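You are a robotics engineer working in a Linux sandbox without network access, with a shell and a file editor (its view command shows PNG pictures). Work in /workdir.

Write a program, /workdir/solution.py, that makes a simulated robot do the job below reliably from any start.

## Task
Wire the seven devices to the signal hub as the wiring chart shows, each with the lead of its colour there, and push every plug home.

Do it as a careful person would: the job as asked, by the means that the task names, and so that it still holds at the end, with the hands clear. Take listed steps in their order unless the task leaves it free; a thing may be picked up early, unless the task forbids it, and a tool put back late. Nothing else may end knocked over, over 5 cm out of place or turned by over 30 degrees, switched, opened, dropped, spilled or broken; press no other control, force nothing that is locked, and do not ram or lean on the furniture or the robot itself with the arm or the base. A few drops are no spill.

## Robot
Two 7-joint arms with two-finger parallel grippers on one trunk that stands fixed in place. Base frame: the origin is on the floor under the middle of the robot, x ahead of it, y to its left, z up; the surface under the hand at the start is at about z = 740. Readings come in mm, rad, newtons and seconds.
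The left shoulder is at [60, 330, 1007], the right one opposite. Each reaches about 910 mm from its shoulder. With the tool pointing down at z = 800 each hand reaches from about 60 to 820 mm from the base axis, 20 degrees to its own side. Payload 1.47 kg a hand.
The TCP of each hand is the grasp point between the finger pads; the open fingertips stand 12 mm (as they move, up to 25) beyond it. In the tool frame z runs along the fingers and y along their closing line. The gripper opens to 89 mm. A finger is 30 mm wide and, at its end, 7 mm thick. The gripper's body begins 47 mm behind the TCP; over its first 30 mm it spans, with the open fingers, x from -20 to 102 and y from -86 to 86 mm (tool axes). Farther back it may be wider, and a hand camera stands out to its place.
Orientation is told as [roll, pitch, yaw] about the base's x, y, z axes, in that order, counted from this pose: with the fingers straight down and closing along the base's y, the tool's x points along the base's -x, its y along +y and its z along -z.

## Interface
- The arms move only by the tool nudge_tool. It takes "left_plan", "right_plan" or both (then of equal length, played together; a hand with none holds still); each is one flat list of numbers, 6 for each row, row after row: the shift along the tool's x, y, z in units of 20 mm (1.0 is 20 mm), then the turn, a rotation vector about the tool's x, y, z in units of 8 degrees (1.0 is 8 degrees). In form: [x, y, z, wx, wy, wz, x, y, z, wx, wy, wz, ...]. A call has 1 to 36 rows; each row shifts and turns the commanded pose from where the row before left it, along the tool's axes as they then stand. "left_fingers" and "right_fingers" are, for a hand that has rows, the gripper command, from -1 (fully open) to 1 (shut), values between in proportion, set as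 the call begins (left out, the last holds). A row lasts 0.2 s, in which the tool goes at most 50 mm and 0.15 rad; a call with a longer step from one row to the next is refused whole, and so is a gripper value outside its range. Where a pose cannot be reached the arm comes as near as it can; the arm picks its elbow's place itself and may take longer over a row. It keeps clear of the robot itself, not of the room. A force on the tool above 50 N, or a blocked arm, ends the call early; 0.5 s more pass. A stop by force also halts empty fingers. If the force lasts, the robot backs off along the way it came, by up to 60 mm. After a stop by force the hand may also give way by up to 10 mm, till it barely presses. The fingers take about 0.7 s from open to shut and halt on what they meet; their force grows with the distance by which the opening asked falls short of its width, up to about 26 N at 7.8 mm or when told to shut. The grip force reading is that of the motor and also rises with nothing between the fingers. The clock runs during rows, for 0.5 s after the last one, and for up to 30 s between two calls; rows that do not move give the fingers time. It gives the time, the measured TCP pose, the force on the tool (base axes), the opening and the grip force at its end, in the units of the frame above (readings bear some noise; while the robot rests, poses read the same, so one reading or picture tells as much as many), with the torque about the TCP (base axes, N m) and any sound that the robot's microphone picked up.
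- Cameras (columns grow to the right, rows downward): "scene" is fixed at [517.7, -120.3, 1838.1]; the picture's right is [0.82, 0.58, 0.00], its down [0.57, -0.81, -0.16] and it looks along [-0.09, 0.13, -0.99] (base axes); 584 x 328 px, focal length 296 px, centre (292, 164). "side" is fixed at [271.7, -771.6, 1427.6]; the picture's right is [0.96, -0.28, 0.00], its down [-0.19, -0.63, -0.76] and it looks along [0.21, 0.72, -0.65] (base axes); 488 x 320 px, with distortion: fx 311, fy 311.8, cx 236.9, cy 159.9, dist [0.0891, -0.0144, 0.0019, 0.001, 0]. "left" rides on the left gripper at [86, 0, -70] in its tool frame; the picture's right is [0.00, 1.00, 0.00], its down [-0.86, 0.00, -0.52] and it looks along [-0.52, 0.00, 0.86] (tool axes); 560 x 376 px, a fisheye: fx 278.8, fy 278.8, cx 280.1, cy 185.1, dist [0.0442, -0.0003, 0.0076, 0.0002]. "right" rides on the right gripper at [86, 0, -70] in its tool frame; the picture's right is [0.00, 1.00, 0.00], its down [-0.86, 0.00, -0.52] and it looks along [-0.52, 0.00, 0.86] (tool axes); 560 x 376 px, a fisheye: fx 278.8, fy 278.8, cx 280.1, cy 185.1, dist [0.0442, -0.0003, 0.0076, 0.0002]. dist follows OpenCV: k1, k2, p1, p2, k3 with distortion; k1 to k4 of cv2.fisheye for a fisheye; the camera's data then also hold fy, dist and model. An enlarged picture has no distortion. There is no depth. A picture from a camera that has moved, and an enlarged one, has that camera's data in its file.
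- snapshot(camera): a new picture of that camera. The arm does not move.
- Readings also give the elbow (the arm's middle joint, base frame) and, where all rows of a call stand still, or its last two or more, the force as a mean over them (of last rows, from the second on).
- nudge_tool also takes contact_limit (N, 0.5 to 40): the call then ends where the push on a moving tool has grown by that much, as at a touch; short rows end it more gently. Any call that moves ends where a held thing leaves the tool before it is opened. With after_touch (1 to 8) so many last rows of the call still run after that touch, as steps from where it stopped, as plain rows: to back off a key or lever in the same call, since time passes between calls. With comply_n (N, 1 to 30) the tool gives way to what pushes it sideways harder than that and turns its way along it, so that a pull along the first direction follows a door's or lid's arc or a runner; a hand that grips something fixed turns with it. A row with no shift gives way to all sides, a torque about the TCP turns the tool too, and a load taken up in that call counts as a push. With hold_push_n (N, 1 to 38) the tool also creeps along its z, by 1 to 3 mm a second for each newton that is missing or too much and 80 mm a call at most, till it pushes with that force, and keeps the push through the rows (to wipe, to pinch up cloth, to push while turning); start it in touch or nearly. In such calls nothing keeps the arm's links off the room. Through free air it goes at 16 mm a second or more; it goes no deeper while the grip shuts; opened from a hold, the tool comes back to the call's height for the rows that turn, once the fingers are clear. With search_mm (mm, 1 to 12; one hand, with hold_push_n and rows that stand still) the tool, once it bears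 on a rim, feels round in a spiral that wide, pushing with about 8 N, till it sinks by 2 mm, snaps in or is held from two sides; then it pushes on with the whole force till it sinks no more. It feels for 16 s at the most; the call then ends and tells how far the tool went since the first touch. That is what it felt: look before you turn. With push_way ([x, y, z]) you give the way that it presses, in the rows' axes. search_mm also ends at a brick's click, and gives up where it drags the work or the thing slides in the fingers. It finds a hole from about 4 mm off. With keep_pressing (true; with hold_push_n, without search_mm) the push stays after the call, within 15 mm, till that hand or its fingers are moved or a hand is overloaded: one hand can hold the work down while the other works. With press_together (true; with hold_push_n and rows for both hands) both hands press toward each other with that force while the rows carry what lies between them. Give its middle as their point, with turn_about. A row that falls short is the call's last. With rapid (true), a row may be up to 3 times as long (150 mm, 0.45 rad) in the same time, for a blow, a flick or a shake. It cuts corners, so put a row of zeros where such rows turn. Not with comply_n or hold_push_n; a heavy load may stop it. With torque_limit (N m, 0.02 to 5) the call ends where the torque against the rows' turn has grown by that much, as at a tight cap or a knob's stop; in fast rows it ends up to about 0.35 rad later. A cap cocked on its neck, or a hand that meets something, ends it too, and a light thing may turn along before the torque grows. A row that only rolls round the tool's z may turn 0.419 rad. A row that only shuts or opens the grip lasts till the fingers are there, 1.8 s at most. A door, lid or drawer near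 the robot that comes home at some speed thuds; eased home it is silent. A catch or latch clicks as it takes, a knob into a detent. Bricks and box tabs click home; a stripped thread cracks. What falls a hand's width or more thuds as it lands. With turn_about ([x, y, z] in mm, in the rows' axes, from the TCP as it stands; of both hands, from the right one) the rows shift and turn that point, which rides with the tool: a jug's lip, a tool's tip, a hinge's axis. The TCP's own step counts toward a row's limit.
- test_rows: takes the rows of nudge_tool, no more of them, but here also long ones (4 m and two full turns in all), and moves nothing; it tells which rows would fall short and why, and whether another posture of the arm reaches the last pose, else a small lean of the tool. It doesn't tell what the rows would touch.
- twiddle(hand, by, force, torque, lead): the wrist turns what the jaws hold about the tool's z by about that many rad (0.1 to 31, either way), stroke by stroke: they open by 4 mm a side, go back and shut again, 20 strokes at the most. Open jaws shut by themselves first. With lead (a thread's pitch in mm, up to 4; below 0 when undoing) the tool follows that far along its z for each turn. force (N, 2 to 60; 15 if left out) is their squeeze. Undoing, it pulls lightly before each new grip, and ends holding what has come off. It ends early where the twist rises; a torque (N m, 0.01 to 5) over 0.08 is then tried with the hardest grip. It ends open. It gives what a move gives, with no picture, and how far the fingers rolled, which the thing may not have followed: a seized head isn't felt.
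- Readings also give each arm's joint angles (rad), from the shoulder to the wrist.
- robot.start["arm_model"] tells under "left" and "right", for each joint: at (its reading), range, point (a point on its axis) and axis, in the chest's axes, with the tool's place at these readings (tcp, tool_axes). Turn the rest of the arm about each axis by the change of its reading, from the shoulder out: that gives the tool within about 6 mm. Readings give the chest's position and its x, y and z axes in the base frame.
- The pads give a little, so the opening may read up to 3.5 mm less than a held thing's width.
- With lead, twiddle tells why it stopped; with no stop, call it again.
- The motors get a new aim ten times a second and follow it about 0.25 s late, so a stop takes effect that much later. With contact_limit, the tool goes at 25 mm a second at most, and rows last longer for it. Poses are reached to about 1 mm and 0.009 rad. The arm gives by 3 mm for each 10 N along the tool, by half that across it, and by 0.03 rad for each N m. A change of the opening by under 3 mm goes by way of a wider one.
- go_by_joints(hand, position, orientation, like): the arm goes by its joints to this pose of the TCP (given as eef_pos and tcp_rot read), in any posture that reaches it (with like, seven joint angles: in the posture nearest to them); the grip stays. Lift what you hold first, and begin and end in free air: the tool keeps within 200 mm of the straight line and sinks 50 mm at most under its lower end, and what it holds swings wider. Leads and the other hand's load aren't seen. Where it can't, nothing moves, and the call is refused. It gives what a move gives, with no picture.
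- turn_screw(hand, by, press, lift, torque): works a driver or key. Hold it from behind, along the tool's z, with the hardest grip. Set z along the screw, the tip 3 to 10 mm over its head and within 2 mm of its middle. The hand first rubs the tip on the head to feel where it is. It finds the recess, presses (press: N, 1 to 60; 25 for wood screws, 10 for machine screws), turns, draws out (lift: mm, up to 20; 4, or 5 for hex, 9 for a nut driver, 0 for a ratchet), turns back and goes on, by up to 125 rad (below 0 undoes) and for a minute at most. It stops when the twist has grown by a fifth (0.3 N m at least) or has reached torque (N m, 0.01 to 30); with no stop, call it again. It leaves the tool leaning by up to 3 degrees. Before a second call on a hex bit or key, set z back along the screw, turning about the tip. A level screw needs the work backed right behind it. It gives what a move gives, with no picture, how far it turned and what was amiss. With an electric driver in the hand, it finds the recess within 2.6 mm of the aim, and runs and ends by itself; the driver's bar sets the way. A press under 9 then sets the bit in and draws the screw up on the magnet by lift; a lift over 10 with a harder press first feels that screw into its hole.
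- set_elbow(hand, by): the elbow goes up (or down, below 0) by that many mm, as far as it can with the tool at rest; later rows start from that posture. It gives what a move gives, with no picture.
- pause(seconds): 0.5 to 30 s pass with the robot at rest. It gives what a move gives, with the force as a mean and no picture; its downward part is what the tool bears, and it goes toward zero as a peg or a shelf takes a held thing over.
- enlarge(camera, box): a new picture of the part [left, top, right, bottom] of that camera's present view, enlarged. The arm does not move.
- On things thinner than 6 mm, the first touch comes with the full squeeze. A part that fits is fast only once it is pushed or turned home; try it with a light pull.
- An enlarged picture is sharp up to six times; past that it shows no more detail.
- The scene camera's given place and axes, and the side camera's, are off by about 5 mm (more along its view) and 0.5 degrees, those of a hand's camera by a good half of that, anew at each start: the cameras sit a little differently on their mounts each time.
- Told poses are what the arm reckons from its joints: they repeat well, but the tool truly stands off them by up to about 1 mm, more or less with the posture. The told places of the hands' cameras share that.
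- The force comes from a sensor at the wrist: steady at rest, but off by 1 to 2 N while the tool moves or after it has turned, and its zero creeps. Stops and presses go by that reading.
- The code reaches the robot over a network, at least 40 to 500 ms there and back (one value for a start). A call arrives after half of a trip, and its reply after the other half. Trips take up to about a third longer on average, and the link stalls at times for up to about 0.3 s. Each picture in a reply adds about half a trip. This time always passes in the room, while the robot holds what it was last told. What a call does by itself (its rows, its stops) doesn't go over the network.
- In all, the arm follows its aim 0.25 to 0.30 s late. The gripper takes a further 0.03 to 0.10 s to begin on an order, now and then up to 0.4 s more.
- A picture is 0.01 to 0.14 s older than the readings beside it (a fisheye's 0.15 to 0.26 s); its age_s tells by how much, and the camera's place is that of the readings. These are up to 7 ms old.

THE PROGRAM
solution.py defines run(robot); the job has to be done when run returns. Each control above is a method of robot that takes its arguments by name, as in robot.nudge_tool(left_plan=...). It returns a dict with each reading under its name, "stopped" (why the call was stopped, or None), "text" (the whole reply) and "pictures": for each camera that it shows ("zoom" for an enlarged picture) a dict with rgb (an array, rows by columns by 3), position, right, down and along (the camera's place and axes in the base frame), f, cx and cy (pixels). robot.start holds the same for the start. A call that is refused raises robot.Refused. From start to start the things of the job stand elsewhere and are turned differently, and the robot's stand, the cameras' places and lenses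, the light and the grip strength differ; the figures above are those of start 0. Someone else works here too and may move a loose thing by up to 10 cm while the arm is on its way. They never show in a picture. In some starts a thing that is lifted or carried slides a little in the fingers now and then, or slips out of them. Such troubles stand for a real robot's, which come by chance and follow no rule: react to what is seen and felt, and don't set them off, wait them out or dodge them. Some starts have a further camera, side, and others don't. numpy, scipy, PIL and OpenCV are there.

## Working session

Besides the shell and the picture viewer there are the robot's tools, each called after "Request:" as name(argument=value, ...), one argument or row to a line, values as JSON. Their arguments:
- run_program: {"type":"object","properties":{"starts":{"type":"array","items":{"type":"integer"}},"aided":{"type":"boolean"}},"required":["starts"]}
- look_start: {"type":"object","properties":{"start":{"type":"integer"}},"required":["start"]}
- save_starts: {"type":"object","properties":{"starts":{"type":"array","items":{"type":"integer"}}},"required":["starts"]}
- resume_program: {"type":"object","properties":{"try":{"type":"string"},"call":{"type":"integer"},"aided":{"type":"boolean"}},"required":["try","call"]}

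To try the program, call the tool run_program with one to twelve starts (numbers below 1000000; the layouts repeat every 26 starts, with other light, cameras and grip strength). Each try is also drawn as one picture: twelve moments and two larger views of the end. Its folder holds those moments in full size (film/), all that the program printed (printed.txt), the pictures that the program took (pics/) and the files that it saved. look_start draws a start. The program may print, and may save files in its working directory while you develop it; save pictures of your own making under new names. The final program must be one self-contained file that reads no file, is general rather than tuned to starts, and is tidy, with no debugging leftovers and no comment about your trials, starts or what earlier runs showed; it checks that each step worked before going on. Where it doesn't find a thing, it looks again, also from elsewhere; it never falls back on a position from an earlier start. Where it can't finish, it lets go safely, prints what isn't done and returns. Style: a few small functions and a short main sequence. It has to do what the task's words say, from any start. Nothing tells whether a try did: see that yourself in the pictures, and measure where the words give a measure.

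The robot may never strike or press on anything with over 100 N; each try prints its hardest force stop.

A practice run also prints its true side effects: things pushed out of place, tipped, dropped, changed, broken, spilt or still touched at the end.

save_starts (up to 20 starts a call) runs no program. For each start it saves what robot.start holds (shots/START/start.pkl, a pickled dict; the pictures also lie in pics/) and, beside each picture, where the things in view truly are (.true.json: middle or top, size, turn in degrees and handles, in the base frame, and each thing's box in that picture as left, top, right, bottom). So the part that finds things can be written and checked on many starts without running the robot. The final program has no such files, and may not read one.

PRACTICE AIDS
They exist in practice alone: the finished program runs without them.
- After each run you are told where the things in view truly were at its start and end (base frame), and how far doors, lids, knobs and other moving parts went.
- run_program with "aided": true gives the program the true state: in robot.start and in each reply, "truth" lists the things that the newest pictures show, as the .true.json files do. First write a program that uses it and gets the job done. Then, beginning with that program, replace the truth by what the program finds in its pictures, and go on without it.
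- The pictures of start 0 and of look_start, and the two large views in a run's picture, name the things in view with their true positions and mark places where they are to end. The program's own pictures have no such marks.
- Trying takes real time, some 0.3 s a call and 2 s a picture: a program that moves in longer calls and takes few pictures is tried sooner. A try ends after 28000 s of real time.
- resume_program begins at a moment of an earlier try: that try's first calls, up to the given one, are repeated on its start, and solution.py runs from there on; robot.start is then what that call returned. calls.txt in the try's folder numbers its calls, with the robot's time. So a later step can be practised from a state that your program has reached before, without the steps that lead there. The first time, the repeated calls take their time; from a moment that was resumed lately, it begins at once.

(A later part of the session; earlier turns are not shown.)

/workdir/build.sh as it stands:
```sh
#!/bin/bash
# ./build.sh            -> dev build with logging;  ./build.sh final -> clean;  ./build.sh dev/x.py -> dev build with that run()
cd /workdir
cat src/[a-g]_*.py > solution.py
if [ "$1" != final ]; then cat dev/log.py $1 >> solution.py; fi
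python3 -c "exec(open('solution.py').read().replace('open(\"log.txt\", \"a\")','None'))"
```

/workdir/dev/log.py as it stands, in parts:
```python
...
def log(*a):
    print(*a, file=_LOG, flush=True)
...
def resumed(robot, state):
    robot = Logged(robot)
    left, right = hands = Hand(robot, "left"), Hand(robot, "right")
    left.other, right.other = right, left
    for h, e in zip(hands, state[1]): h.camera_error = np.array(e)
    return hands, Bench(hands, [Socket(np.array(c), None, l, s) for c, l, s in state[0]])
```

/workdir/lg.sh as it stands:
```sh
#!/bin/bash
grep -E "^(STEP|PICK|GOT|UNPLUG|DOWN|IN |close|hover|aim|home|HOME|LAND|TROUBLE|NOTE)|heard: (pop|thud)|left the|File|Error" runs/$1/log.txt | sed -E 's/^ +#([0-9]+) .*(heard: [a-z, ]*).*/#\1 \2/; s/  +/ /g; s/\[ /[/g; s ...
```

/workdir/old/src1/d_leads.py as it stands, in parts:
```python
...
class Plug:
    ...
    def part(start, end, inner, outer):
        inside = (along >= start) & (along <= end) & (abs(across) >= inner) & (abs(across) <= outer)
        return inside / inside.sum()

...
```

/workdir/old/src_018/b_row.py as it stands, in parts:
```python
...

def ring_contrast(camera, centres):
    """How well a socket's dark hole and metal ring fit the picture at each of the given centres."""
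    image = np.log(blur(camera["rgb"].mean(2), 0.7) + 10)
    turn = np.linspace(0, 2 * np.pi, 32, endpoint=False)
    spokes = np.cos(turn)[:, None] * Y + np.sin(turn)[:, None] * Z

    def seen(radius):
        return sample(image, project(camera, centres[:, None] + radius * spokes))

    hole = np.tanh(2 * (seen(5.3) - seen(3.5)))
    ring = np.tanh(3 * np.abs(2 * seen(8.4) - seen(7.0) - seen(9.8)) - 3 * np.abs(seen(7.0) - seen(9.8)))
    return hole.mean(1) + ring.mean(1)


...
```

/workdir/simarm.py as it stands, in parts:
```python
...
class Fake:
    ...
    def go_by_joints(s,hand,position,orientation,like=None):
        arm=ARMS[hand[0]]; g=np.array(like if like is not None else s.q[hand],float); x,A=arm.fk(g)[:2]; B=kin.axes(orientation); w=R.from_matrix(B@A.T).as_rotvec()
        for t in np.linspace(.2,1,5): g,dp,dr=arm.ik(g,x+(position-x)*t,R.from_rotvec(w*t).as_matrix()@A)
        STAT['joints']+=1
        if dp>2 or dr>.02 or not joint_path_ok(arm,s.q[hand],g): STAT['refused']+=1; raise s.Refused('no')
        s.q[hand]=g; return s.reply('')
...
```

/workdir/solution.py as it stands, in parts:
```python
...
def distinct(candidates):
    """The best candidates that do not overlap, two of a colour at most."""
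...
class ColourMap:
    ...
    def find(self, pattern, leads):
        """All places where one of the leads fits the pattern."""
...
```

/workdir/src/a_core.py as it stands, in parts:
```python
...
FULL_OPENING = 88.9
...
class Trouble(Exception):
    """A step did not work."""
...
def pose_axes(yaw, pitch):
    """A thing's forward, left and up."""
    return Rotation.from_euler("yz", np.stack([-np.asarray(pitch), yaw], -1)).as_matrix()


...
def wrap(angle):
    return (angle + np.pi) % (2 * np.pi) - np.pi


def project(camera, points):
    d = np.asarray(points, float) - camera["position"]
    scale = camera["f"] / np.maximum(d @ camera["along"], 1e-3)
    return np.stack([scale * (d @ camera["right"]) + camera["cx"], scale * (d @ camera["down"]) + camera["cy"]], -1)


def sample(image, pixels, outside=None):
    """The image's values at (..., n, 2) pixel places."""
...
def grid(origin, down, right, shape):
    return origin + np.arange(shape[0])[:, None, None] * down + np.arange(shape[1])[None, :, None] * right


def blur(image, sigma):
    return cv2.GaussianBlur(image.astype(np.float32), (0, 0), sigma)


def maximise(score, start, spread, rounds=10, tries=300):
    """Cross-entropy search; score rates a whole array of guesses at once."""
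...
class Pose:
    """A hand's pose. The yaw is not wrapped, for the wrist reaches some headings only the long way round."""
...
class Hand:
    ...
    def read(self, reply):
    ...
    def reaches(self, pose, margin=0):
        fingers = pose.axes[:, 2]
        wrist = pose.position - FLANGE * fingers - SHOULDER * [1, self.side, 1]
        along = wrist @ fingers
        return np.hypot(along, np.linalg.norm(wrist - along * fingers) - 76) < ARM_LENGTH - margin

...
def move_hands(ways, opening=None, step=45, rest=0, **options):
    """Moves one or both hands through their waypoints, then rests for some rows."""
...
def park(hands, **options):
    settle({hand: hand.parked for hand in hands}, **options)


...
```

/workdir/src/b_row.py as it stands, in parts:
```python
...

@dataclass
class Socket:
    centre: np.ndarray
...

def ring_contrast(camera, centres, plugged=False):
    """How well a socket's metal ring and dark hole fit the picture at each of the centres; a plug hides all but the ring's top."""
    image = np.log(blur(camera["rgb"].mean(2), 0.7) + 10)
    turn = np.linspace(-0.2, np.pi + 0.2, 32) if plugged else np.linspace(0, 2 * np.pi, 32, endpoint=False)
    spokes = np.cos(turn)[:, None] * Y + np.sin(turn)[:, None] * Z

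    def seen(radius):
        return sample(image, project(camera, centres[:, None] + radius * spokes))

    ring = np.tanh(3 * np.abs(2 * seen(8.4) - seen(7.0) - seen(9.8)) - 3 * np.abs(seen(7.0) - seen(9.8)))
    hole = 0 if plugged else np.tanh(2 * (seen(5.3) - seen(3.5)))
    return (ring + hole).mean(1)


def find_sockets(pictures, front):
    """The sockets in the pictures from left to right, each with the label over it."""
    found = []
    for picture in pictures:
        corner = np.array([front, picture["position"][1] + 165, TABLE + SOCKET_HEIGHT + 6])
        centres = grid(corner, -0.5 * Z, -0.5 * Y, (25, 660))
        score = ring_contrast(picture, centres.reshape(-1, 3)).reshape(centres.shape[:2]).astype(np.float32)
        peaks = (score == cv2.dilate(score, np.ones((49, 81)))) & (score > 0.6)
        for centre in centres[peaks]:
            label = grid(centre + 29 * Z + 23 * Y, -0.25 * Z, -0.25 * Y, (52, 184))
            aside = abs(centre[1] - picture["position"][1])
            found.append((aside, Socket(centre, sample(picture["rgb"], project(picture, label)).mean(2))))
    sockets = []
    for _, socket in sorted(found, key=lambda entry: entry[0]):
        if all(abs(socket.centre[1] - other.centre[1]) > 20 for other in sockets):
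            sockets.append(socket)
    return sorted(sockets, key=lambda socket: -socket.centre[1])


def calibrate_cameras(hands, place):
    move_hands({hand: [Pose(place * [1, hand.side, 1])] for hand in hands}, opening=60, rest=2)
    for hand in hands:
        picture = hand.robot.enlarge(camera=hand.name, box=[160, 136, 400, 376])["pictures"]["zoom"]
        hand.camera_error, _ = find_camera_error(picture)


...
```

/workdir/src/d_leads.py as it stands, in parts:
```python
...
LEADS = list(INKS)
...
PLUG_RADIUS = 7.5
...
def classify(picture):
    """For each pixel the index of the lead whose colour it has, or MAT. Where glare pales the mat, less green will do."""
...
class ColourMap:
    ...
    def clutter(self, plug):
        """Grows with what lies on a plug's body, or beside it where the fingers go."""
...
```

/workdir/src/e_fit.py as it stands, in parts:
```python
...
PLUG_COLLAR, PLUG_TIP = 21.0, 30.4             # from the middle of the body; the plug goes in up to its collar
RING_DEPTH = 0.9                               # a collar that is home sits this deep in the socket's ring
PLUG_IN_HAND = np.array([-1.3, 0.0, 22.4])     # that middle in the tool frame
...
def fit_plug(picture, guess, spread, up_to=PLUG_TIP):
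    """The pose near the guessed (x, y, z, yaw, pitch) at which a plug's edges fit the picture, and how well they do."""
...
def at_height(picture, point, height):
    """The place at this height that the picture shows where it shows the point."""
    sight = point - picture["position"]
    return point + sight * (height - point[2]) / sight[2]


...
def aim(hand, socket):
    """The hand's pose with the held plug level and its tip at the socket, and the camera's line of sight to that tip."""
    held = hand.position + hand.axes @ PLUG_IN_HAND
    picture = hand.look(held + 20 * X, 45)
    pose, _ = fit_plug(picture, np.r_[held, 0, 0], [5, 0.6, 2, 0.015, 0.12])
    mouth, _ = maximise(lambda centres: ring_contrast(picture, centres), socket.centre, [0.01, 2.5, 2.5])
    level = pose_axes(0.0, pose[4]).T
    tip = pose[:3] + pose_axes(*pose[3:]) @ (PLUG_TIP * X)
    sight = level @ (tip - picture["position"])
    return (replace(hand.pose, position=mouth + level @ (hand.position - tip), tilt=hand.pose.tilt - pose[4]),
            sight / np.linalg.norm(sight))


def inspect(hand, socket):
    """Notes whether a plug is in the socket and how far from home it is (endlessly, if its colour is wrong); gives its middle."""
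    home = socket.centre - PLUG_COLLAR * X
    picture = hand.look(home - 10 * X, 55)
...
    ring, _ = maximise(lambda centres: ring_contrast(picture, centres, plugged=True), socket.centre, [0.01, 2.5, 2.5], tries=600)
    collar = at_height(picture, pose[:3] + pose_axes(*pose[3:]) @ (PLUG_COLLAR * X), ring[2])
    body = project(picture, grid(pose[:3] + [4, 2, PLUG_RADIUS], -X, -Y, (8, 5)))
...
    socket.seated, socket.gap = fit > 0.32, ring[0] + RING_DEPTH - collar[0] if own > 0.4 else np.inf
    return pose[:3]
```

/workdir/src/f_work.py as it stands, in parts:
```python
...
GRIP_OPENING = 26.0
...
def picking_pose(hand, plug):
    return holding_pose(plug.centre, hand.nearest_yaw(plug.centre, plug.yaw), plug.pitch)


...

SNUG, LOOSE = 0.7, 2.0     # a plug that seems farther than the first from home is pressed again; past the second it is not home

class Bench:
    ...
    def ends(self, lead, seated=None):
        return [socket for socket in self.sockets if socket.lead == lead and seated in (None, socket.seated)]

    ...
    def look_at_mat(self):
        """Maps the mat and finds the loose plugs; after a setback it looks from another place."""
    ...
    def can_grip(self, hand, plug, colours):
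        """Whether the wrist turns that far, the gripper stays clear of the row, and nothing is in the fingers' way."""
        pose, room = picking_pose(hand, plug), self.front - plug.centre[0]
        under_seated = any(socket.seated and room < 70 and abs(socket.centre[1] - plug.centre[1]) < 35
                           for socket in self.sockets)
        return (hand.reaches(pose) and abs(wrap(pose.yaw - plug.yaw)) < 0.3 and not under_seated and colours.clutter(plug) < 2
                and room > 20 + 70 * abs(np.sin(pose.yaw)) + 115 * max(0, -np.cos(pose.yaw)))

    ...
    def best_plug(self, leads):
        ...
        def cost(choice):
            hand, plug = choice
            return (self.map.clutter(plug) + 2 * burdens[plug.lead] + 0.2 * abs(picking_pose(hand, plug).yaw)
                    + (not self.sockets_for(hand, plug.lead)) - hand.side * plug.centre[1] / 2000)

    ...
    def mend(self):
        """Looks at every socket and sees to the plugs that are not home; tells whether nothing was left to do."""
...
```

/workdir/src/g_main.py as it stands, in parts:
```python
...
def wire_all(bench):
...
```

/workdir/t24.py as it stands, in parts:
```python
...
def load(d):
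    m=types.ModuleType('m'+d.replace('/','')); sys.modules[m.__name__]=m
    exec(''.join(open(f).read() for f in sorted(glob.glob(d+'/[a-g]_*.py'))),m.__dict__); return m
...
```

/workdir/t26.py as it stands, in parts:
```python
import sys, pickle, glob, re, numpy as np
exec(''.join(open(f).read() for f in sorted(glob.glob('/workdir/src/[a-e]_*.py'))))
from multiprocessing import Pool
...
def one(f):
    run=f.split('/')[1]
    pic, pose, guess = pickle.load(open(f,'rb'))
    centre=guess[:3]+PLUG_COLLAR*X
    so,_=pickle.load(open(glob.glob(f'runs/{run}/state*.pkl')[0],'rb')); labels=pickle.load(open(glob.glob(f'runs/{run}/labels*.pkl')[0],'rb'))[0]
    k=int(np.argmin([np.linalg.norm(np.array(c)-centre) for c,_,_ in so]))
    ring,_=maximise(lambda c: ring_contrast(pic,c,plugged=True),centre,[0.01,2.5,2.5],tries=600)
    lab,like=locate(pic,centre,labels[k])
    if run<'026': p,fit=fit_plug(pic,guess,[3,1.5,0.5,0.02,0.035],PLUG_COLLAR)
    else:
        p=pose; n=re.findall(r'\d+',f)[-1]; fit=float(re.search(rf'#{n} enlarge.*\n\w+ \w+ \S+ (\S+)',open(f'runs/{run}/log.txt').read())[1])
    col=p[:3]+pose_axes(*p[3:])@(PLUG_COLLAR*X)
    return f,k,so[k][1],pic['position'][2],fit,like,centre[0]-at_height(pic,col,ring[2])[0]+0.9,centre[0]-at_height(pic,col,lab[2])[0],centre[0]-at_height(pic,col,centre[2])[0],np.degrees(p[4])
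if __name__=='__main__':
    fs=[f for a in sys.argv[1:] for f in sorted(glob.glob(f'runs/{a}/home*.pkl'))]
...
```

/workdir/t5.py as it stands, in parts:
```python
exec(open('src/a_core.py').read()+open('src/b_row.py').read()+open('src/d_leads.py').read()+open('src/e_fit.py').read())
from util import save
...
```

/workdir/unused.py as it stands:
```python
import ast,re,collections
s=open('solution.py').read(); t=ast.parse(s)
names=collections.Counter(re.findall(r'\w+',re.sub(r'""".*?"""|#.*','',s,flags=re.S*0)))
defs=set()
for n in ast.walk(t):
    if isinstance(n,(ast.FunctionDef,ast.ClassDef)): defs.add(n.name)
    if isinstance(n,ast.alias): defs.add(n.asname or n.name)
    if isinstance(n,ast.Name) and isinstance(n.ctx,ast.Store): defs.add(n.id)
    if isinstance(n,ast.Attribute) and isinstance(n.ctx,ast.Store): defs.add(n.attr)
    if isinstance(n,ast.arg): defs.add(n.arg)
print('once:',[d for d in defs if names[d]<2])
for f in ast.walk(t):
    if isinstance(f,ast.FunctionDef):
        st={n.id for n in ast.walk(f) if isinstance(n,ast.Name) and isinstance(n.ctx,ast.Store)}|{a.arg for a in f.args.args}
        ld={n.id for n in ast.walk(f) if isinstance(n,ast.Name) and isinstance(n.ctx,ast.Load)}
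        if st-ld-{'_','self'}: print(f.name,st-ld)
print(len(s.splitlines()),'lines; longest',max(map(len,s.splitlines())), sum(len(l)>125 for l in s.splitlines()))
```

View /workdir/view/a.png

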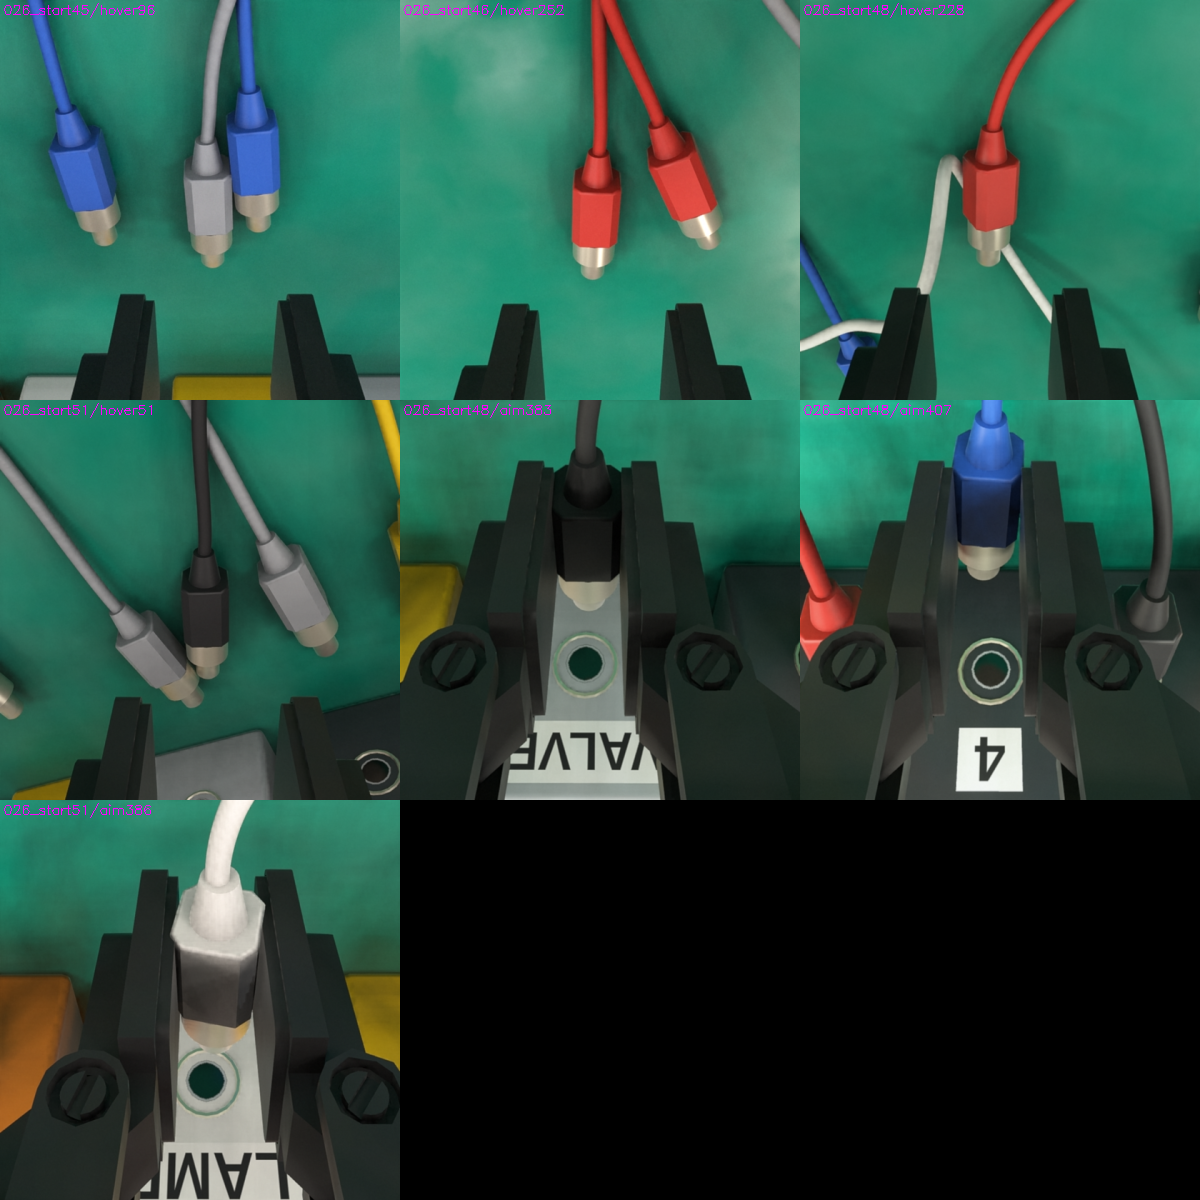

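```bash
cd /workdir && cp -r src old/src_026 && python3 - <<'E'
def edit(p,*pairs):
    s=open(p).read()
    for a,b in pairs:
        assert s.count(a)==1,(p,a,s.count(a)); s=s.replace(a,b)
    open(p,'w').write(s)
edit('src/b_row.py',
('''@dataclass
class Socket:''','''LABEL_POINTS = grid(29 * Z + 23 * Y, -0.25 * Z, -0.25 * Y, (52, 184))      # from the middle of the socket under the label


@dataclass
class Socket:'''),
('''def ring_contrast(camera, centres, plugged=False):
    """How well a socket's metal ring and dark hole fit the picture at each of the centres; a plug hides all but the ring's top."""''',
'''def ring_contrast(camera, centres):
    """How well a socket's metal ring and dark hole fit the picture at each of the centres."""'''),
("np.linspace(-0.2, np.pi + 0.2, 32) if plugged else np.linspace","np.linspace"),
("hole = 0 if plugged else np.tanh","hole = np.tanh"),
('''            label = grid(centre + 29 * Z + 23 * Y, -0.25 * Z, -0.25 * Y, (52, 184))
''',''),
("project(picture, label))","project(picture, centre + LABEL_POINTS))"),
('''def calibrate_cameras(''','''def locate_by_label(picture, socket):
    """Where the picture shows a socket that a plug may hide."""
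    image, points = blur(picture["rgb"].mean(2), 1.5), LABEL_POINTS[1::3, 1::3].reshape(-1, 3)
    label = blur(socket.label, 1.5)[1::3, 1::3].ravel()

    def likeness(centres):
        seen = sample(image, project(picture, centres[:, None] + points))
        return seen @ (label - label.mean()) / (seen.std(1) + 1e-6)

    return maximise(likeness, socket.centre, [0.01, 2, 2])[0]


def calibrate_cameras('''))
edit('src/e_fit.py',
('''    pose, _ = fit_plug(picture, np.r_[held, 0, 0], [5, 0.6, 2, 0.015, 0.12])
''','''    pose, fit = fit_plug(picture, np.r_[held, 0, 0], [5, 0.6, 2, 0.015, 0.12])
    if fit < 0.38:
        raise Trouble(f"the {socket.lead} plug does not lie well in the fingers")
'''),
('''    ring, _ = maximise(lambda centres: ring_contrast(picture, centres, plugged=True), socket.centre, [0.01, 2.5, 2.5], tries=600)
''','''    ring = locate_by_label(picture, socket)
'''),
("grid(pose[:3] + [4, 2, PLUG_RADIUS], -X, -Y, (8, 5))","grid(pose[:3] + [9, 4, PLUG_RADIUS], -X, -Y, (19, 9))"),
("if own > 0.4 else","if own > 0.3 else"),
("RING_DEPTH = 0.9 ","RING_DEPTH = 1.0 "))
edit('src/f_work.py',
("SNUG, LOOSE = 0.7, 2.0","SNUG, LOOSE = 0.85, 2.0"),
('''        """Whether the wrist turns that far, the gripper stays clear of the row, and nothing is in the fingers' way."""
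''','''        """Whether the wrist turns that far without winding up a fixed lead, and gripper and fingers have room."""
'''),
('''        return (hand.reaches(pose) and abs(wrap(pose.yaw - plug.yaw)) < 0.3 and not under_seated and colours.clutter(plug) < 2
''','''        turns = abs(wrap(pose.yaw - plug.yaw)) < 0.3 and (abs(pose.yaw) < np.pi or not self.ends(plug.lead, True))
        return (turns and hand.reaches(pose) and not under_seated and colours.clutter(plug) < 2
'''),
("+ 0.2 * abs(picking_pose(hand, plug).yaw)","+ 0.12 * picking_pose(hand, plug).yaw ** 2"))
E
./build.sh; cat > t28.py <<'E'
import sys, pickle, glob, re, numpy as np
exec(''.join(open(f).read() for f in sorted(glob.glob('/workdir/src/[a-e]_*.py'))))
from multiprocessing import Pool
def one(r):
    f=r[0]; run=f.split('/')[1]
    pic, pose, guess = pickle.load(open(f,'rb'))
    body = project(pic, grid(pose[:3] + [9, 4, PLUG_RADIUS], -X, -Y, (19, 9))); L=classify(pic)
    sh=np.array([sample((L==k).astype(np.float32),body).mean() for k in range(7)]); k=LEADS.index(r[2])
    own=sh[k]; sh[k]=0
    labels=pickle.load(open(glob.glob(f'runs/{run}/labels*.pkl')[0],'rb'))[0]
    ring=locate_by_label(pic,Socket(guess[:3]+PLUG_COLLAR*X,labels[r[1]]))
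    gap=ring[0]-at_height(pic,pose[:3]+pose_axes(*pose[3:])@(PLUG_COLLAR*X),ring[2])[0]
    return f,r[2],own,LEADS[sh.argmax()],sh.max(),gap-r[7]
if __name__=='__main__':
    R=Pool(2).map(one,[r for r in pickle.load(open('t26.pkl','rb')) if r[4]>0.32])
    print(len(R),'gap diff',np.abs([r[5] for r in R if '026' in r[0]]).max())
    for r in R:
        if r[2]<0.8: print(r[0][5:-4],r[1],round(r[2],2),r[3],round(r[4],2))
E
python3 t28.py
```

```text
472 gap diff 0.11668930635630659
026_start49/home585 red 0.59 white 0.37
026_start49/home629 red 0.47 white 0.44
```

```bash
cd /workdir && python3 - <<'E'
import pickle,glob,base64,zlib,numpy as np
st=pickle.load(open('runs/026_start49/state570.pkl','rb'))
lab=np.array(pickle.load(open(glob.glob('runs/026_start49/labels*.pkl')[0],'rb'))[0]).round().astype(np.uint8)
open('dev/mend.py','w').write(f'''
STATE={st!r}
import base64,zlib
LABS=np.frombuffer(zlib.decompress(base64.b64decode({base64.b64encode(zlib.compress(lab.tobytes()))!r})),np.uint8).reshape({lab.shape}).astype(float)
def run(robot):
    hands, b = resumed(robot, STATE)
    for s,l in zip(b.sockets,LABS): s.label=l
    try:
        b.look_at_mat(); wire_all(b); park(hands, opening=FULL_OPENING)
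    except Exception:
        log(traceback.format_exc())
''')
E
./build.sh dev/mend.py
```

```text
(no output)
```

Request:
resume_program(
  try="026_start49",
  call=570,
)

```text
start 49: the program ran to its end; ended at 1166 s after 80 calls; force stops 0; side effects: none; picture: runs/027_start49/film.png
truly, at the start (base frame, mm): white lead middle [432.0, 205.0, 746.0]; white plug middle [561.0, 263.0, 747.0], turned -75.0 degrees; white plug middle [568.0, 213.0, 748.0], turned -78.0 degrees; orange lead middle [467.0, 180.0, 744.0]; orange plug middle [605.0, 171.0, 747.0], turned -99.0 degrees; orange plug middle [593.0, 120.0, 747.0], turned -109.0 degrees; black lead middle [478.0, 96.0, 743.0]; black plug middle [606.0, 48.0, 747.0], turned -123.0 degrees; black plug middle [582.0, -1.0, 747.0], turned -123.0 degrees; yellow lead middle [457.0, -100.0, 743.0]; yellow plug middle [593.0, -68.0, 747.0], turned -88.0 degrees; yellow plug middle [594.0, -120.0, 747.0], turned -92.0 degrees; grey lead middle [478.0, -164.0, 744.0]; grey plug middle [618.0, -167.0, 747.0], turned -95.0 degrees; grey plug middle [605.0, -216.0, 747.0], turned -106.0 degrees; blue lead middle [408.0, -288.0, 743.0]
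truly, at the end (base frame, mm): white lead middle [622.0, -276.0, 782.0]; white plug middle [664.0, -159.0, 774.0], turned -90.0 degrees; white plug middle [664.0, -367.0, 774.0], turned -90.0 degrees; orange lead middle [557.0, 149.0, 772.0]; orange plug middle [664.0, 31.0, 775.0], turned -90.0 degrees; orange plug middle [664.0, 277.0, 774.0], turned 87.0 degrees; black lead middle [539.0, -118.0, 753.0]; black plug middle [664.0, -7.0, 774.0], turned -90.0 degrees; black plug middle [664.0, -227.0, 774.0], turned -90.0 degrees; yellow lead middle [546.0, 128.0, 771.0]; yellow plug middle [664.0, 207.0, 774.0], turned 77.0 degrees; yellow plug middle [664.0, 69.0, 774.0], turned -91.0 degrees; grey lead middle [556.0, -277.0, 755.0]; grey plug middle [664.0, -121.0, 774.0], turned -90.0 degrees; grey plug middle [664.0, -437.0, 774.0], turned -90.0 degrees; blue lead middle [534.0, 46.0, 761.0]
```

```bash
cd /workdir; ./lg.sh 027_start49; grep -E "^(fine|HOME)" runs/027_start49/log.txt | tail -15 | tr '\n' '|'; ./build.sh; sed -n '/^def inspect/,$p' src/e_fit.py
```

```text
STEP 0#7|HOME orange 273.0 0.6 2.9|HOME white -159.0 0.52 1.1|HOME orange 29.0 0.57 1.6|HOME white -367.0 0.53 2.6|NOTE press l orange 273.0|HOME orange 273.0 0.53 3.1|NOTE press l orange 29.0|HOME orange 29.0 0.53 1.3|NOTE press r white -159.0|HOME white -159.0 0.48 0.9|NOTE press r white -367.0|HOME white -367.0 0.49 2.4
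 1#60|
fine orange 273.0 0.57 -0.3|fine yellow 203.0 0.55 0.8|fine blue 134.0 0.55 0.0|fine red -84.0 0.59 -0.3|fine grey -121.0 0.53 -0.3|fine white -159.0 0.52 0.0|fine black -227.0 0.53 0.1|fine yellow 67.0 0.56 -0.1|fine orange 29.0 0.54 -0.1|fine black -9.0 0.52 -0.3|fine blue -47.0 0.54 0.0|fine red -84.0 0.59 0.1|fine red -298.0 0.57 0.3|fine white -367.0 0.5 0.2|fine grey -437.0 0.55 0.2|def inspect(hand, socket):
    """Notes whether a plug is in the socket and how far from home it is (endlessly, if its colour is wrong); gives its middle."""
    home = socket.centre - PLUG_COLLAR * X
    picture = hand.look(home - 10 * X, 55)
    pose, fit = fit_plug(picture, np.r_[home, 0, 0], [3, 1.5, 0.5, 0.02, 0.035], up_to=PLUG_COLLAR)
    ring = locate_by_label(picture, socket)
    collar = at_height(picture, pose[:3] + pose_axes(*pose[3:]) @ (PLUG_COLLAR * X), ring[2])
    body = project(picture, grid(pose[:3] + [9, 4, PLUG_RADIUS], -X, -Y, (19, 9)))
    own = sample((classify(picture) == LEADS.index(socket.lead)).astype(np.float32), body).mean()
    socket.seated, socket.gap = fit > 0.32, ring[0] + RING_DEPTH - collar[0] if own > 0.3 else np.inf
    return pose[:3]
```

```bash
cd /workdir && sed -i 's/^SNUG, LOOSE = 0.85, 2.0 .*/SNUG, LOOSE = 0.85, 1.7    # a plug seen farther than the first from home is pressed again; past the second it is not home/' src/f_work.py && ./build.sh final && python3 unused.py && awk 'length>125 {print FILENAME": "FNR": "$0}' src/*.py; grep -nE "log\(|pickle|open\(|truth|keep\(" solution.py; grep -n "^SNUG" solution.py
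```

```text
once: ['__add__', '__post_init__', '__sub__', 'run']
1081 lines; longest 131 6
src/a_core.py: 173:         if stopped or np.linalg.norm(self.position - pose.position) > 10 or np.linalg.norm(self.pose.angles - pose.angles) > 0.1:
src/a_core.py: 179:             self.read(self.robot.go_by_joints(hand=self.name, position=position.tolist(), orientation=[0, 0, 0], like=joints))
src/a_core.py: 221:     """Moves the hands to poses that point down and puts the elbows out, for an arm left to itself winds up to its joints' ends."""
src/e_fit.py: 90:     for seen in distinct([found for found in colours.find(pattern, leads) if np.linalg.norm(found.centre - part.centre) < 25]):
src/e_fit.py: 123:     """Notes whether a plug is in the socket and how far from home it is (endlessly, if its colour is wrong); gives its middle."""
src/f_work.py: 338:             move_hands({hand: [Pose([self.front - 60, self.middle + y, 940], tilt=0.3)] for hand, y in zip(self.hands, places)},
237:    image = np.log(blur(picture["rgb"].max(2), 0.8) + 8)
294:    image = np.log(blur(camera["rgb"].mean(2), 0.7) + 10)
377:    image = np.log(blur(picture["rgb"].min(2), 0.7) + 15)
430:    likeness = np.array([[shape @ other - 0.5 * abs(np.log(width / other_width)) for other, other_width in labels]
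622:    down, right = np.gradient(np.log(blur(picture["rgb"], 1.3) + 15), axis=(0, 1))
851:SNUG, LOOSE = 0.85, 1.7    # a plug seen farther than the first from home is pressed again; past the second it is not home
```

```bash
cd /workdir && python3 - <<'E'
def edit(p,*pairs):
    s=open(p).read()
    for a,b in pairs:
        assert s.count(a)==1,(p,a,s.count(a)); s=s.replace(a,b)
    open(p,'w').write(s)
edit('src/a_core.py',
('''        if stopped or np.linalg.norm(self.position - pose.position) > 10 or np.linalg.norm(self.pose.angles - pose.angles) > 0.1:
''','''        distance, turn = np.linalg.norm(self.position - pose.position), np.linalg.norm(self.pose.angles - pose.angles)
        if stopped or distance > 10 or turn > 0.1:
'''),
('''            self.read(self.robot.go_by_joints(hand=self.name, position=position.tolist(), orientation=[0, 0, 0], like=joints))
        except self.robot.Refused:
            return False
''','''            reply = self.robot.go_by_joints(hand=self.name, position=position.tolist(), orientation=[0, 0, 0], like=joints)
        except self.robot.Refused:
            return False
        self.read(reply)
'''),
('"""Moves the hands to poses that point down and puts the elbows out, for an arm left to itself winds up to its joints\' ends."""',
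 '"""Moves the hands to poses that point down and puts the elbows out, away from the joints\' ends."""'))
edit('src/e_fit.py',
('''    for seen in distinct([found for found in colours.find(pattern, leads) if np.linalg.norm(found.centre - part.centre) < 25]):
''','''    near = [found for found in colours.find(pattern, leads) if np.linalg.norm(found.centre - part.centre) < 25]
    for seen in distinct(near):
'''),
('"""Notes whether a plug is in the socket and how far from home it is (endlessly, if its colour is wrong); gives its middle."""',
 '"""Notes whether a plug is in the socket and how far from home (endlessly, if of a wrong colour); gives its middle."""'))
edit('src/f_work.py',
('''            move_hands({hand: [Pose([self.front - 60, self.middle + y, 940], tilt=0.3)] for hand, y in zip(self.hands, places)},
                       opening=GRIP_OPENING, rest=2)
''','''            ways = {hand: [Pose([self.front - 60, self.middle + y, 940], tilt=0.3)] for hand, y in zip(self.hands, places)}
            move_hands(ways, opening=GRIP_OPENING, rest=2)
'''))
E
./build.sh final && python3 unused.py && cp -r src old/src_028 && cp solution.py old/final_028.py && md5sum solution.py
```

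```text
once: ['__add__', '__post_init__', 'run', '__sub__']
1084 lines; longest 125 0
79b251669a28748f2990cc00850a2c47  solution.py
```

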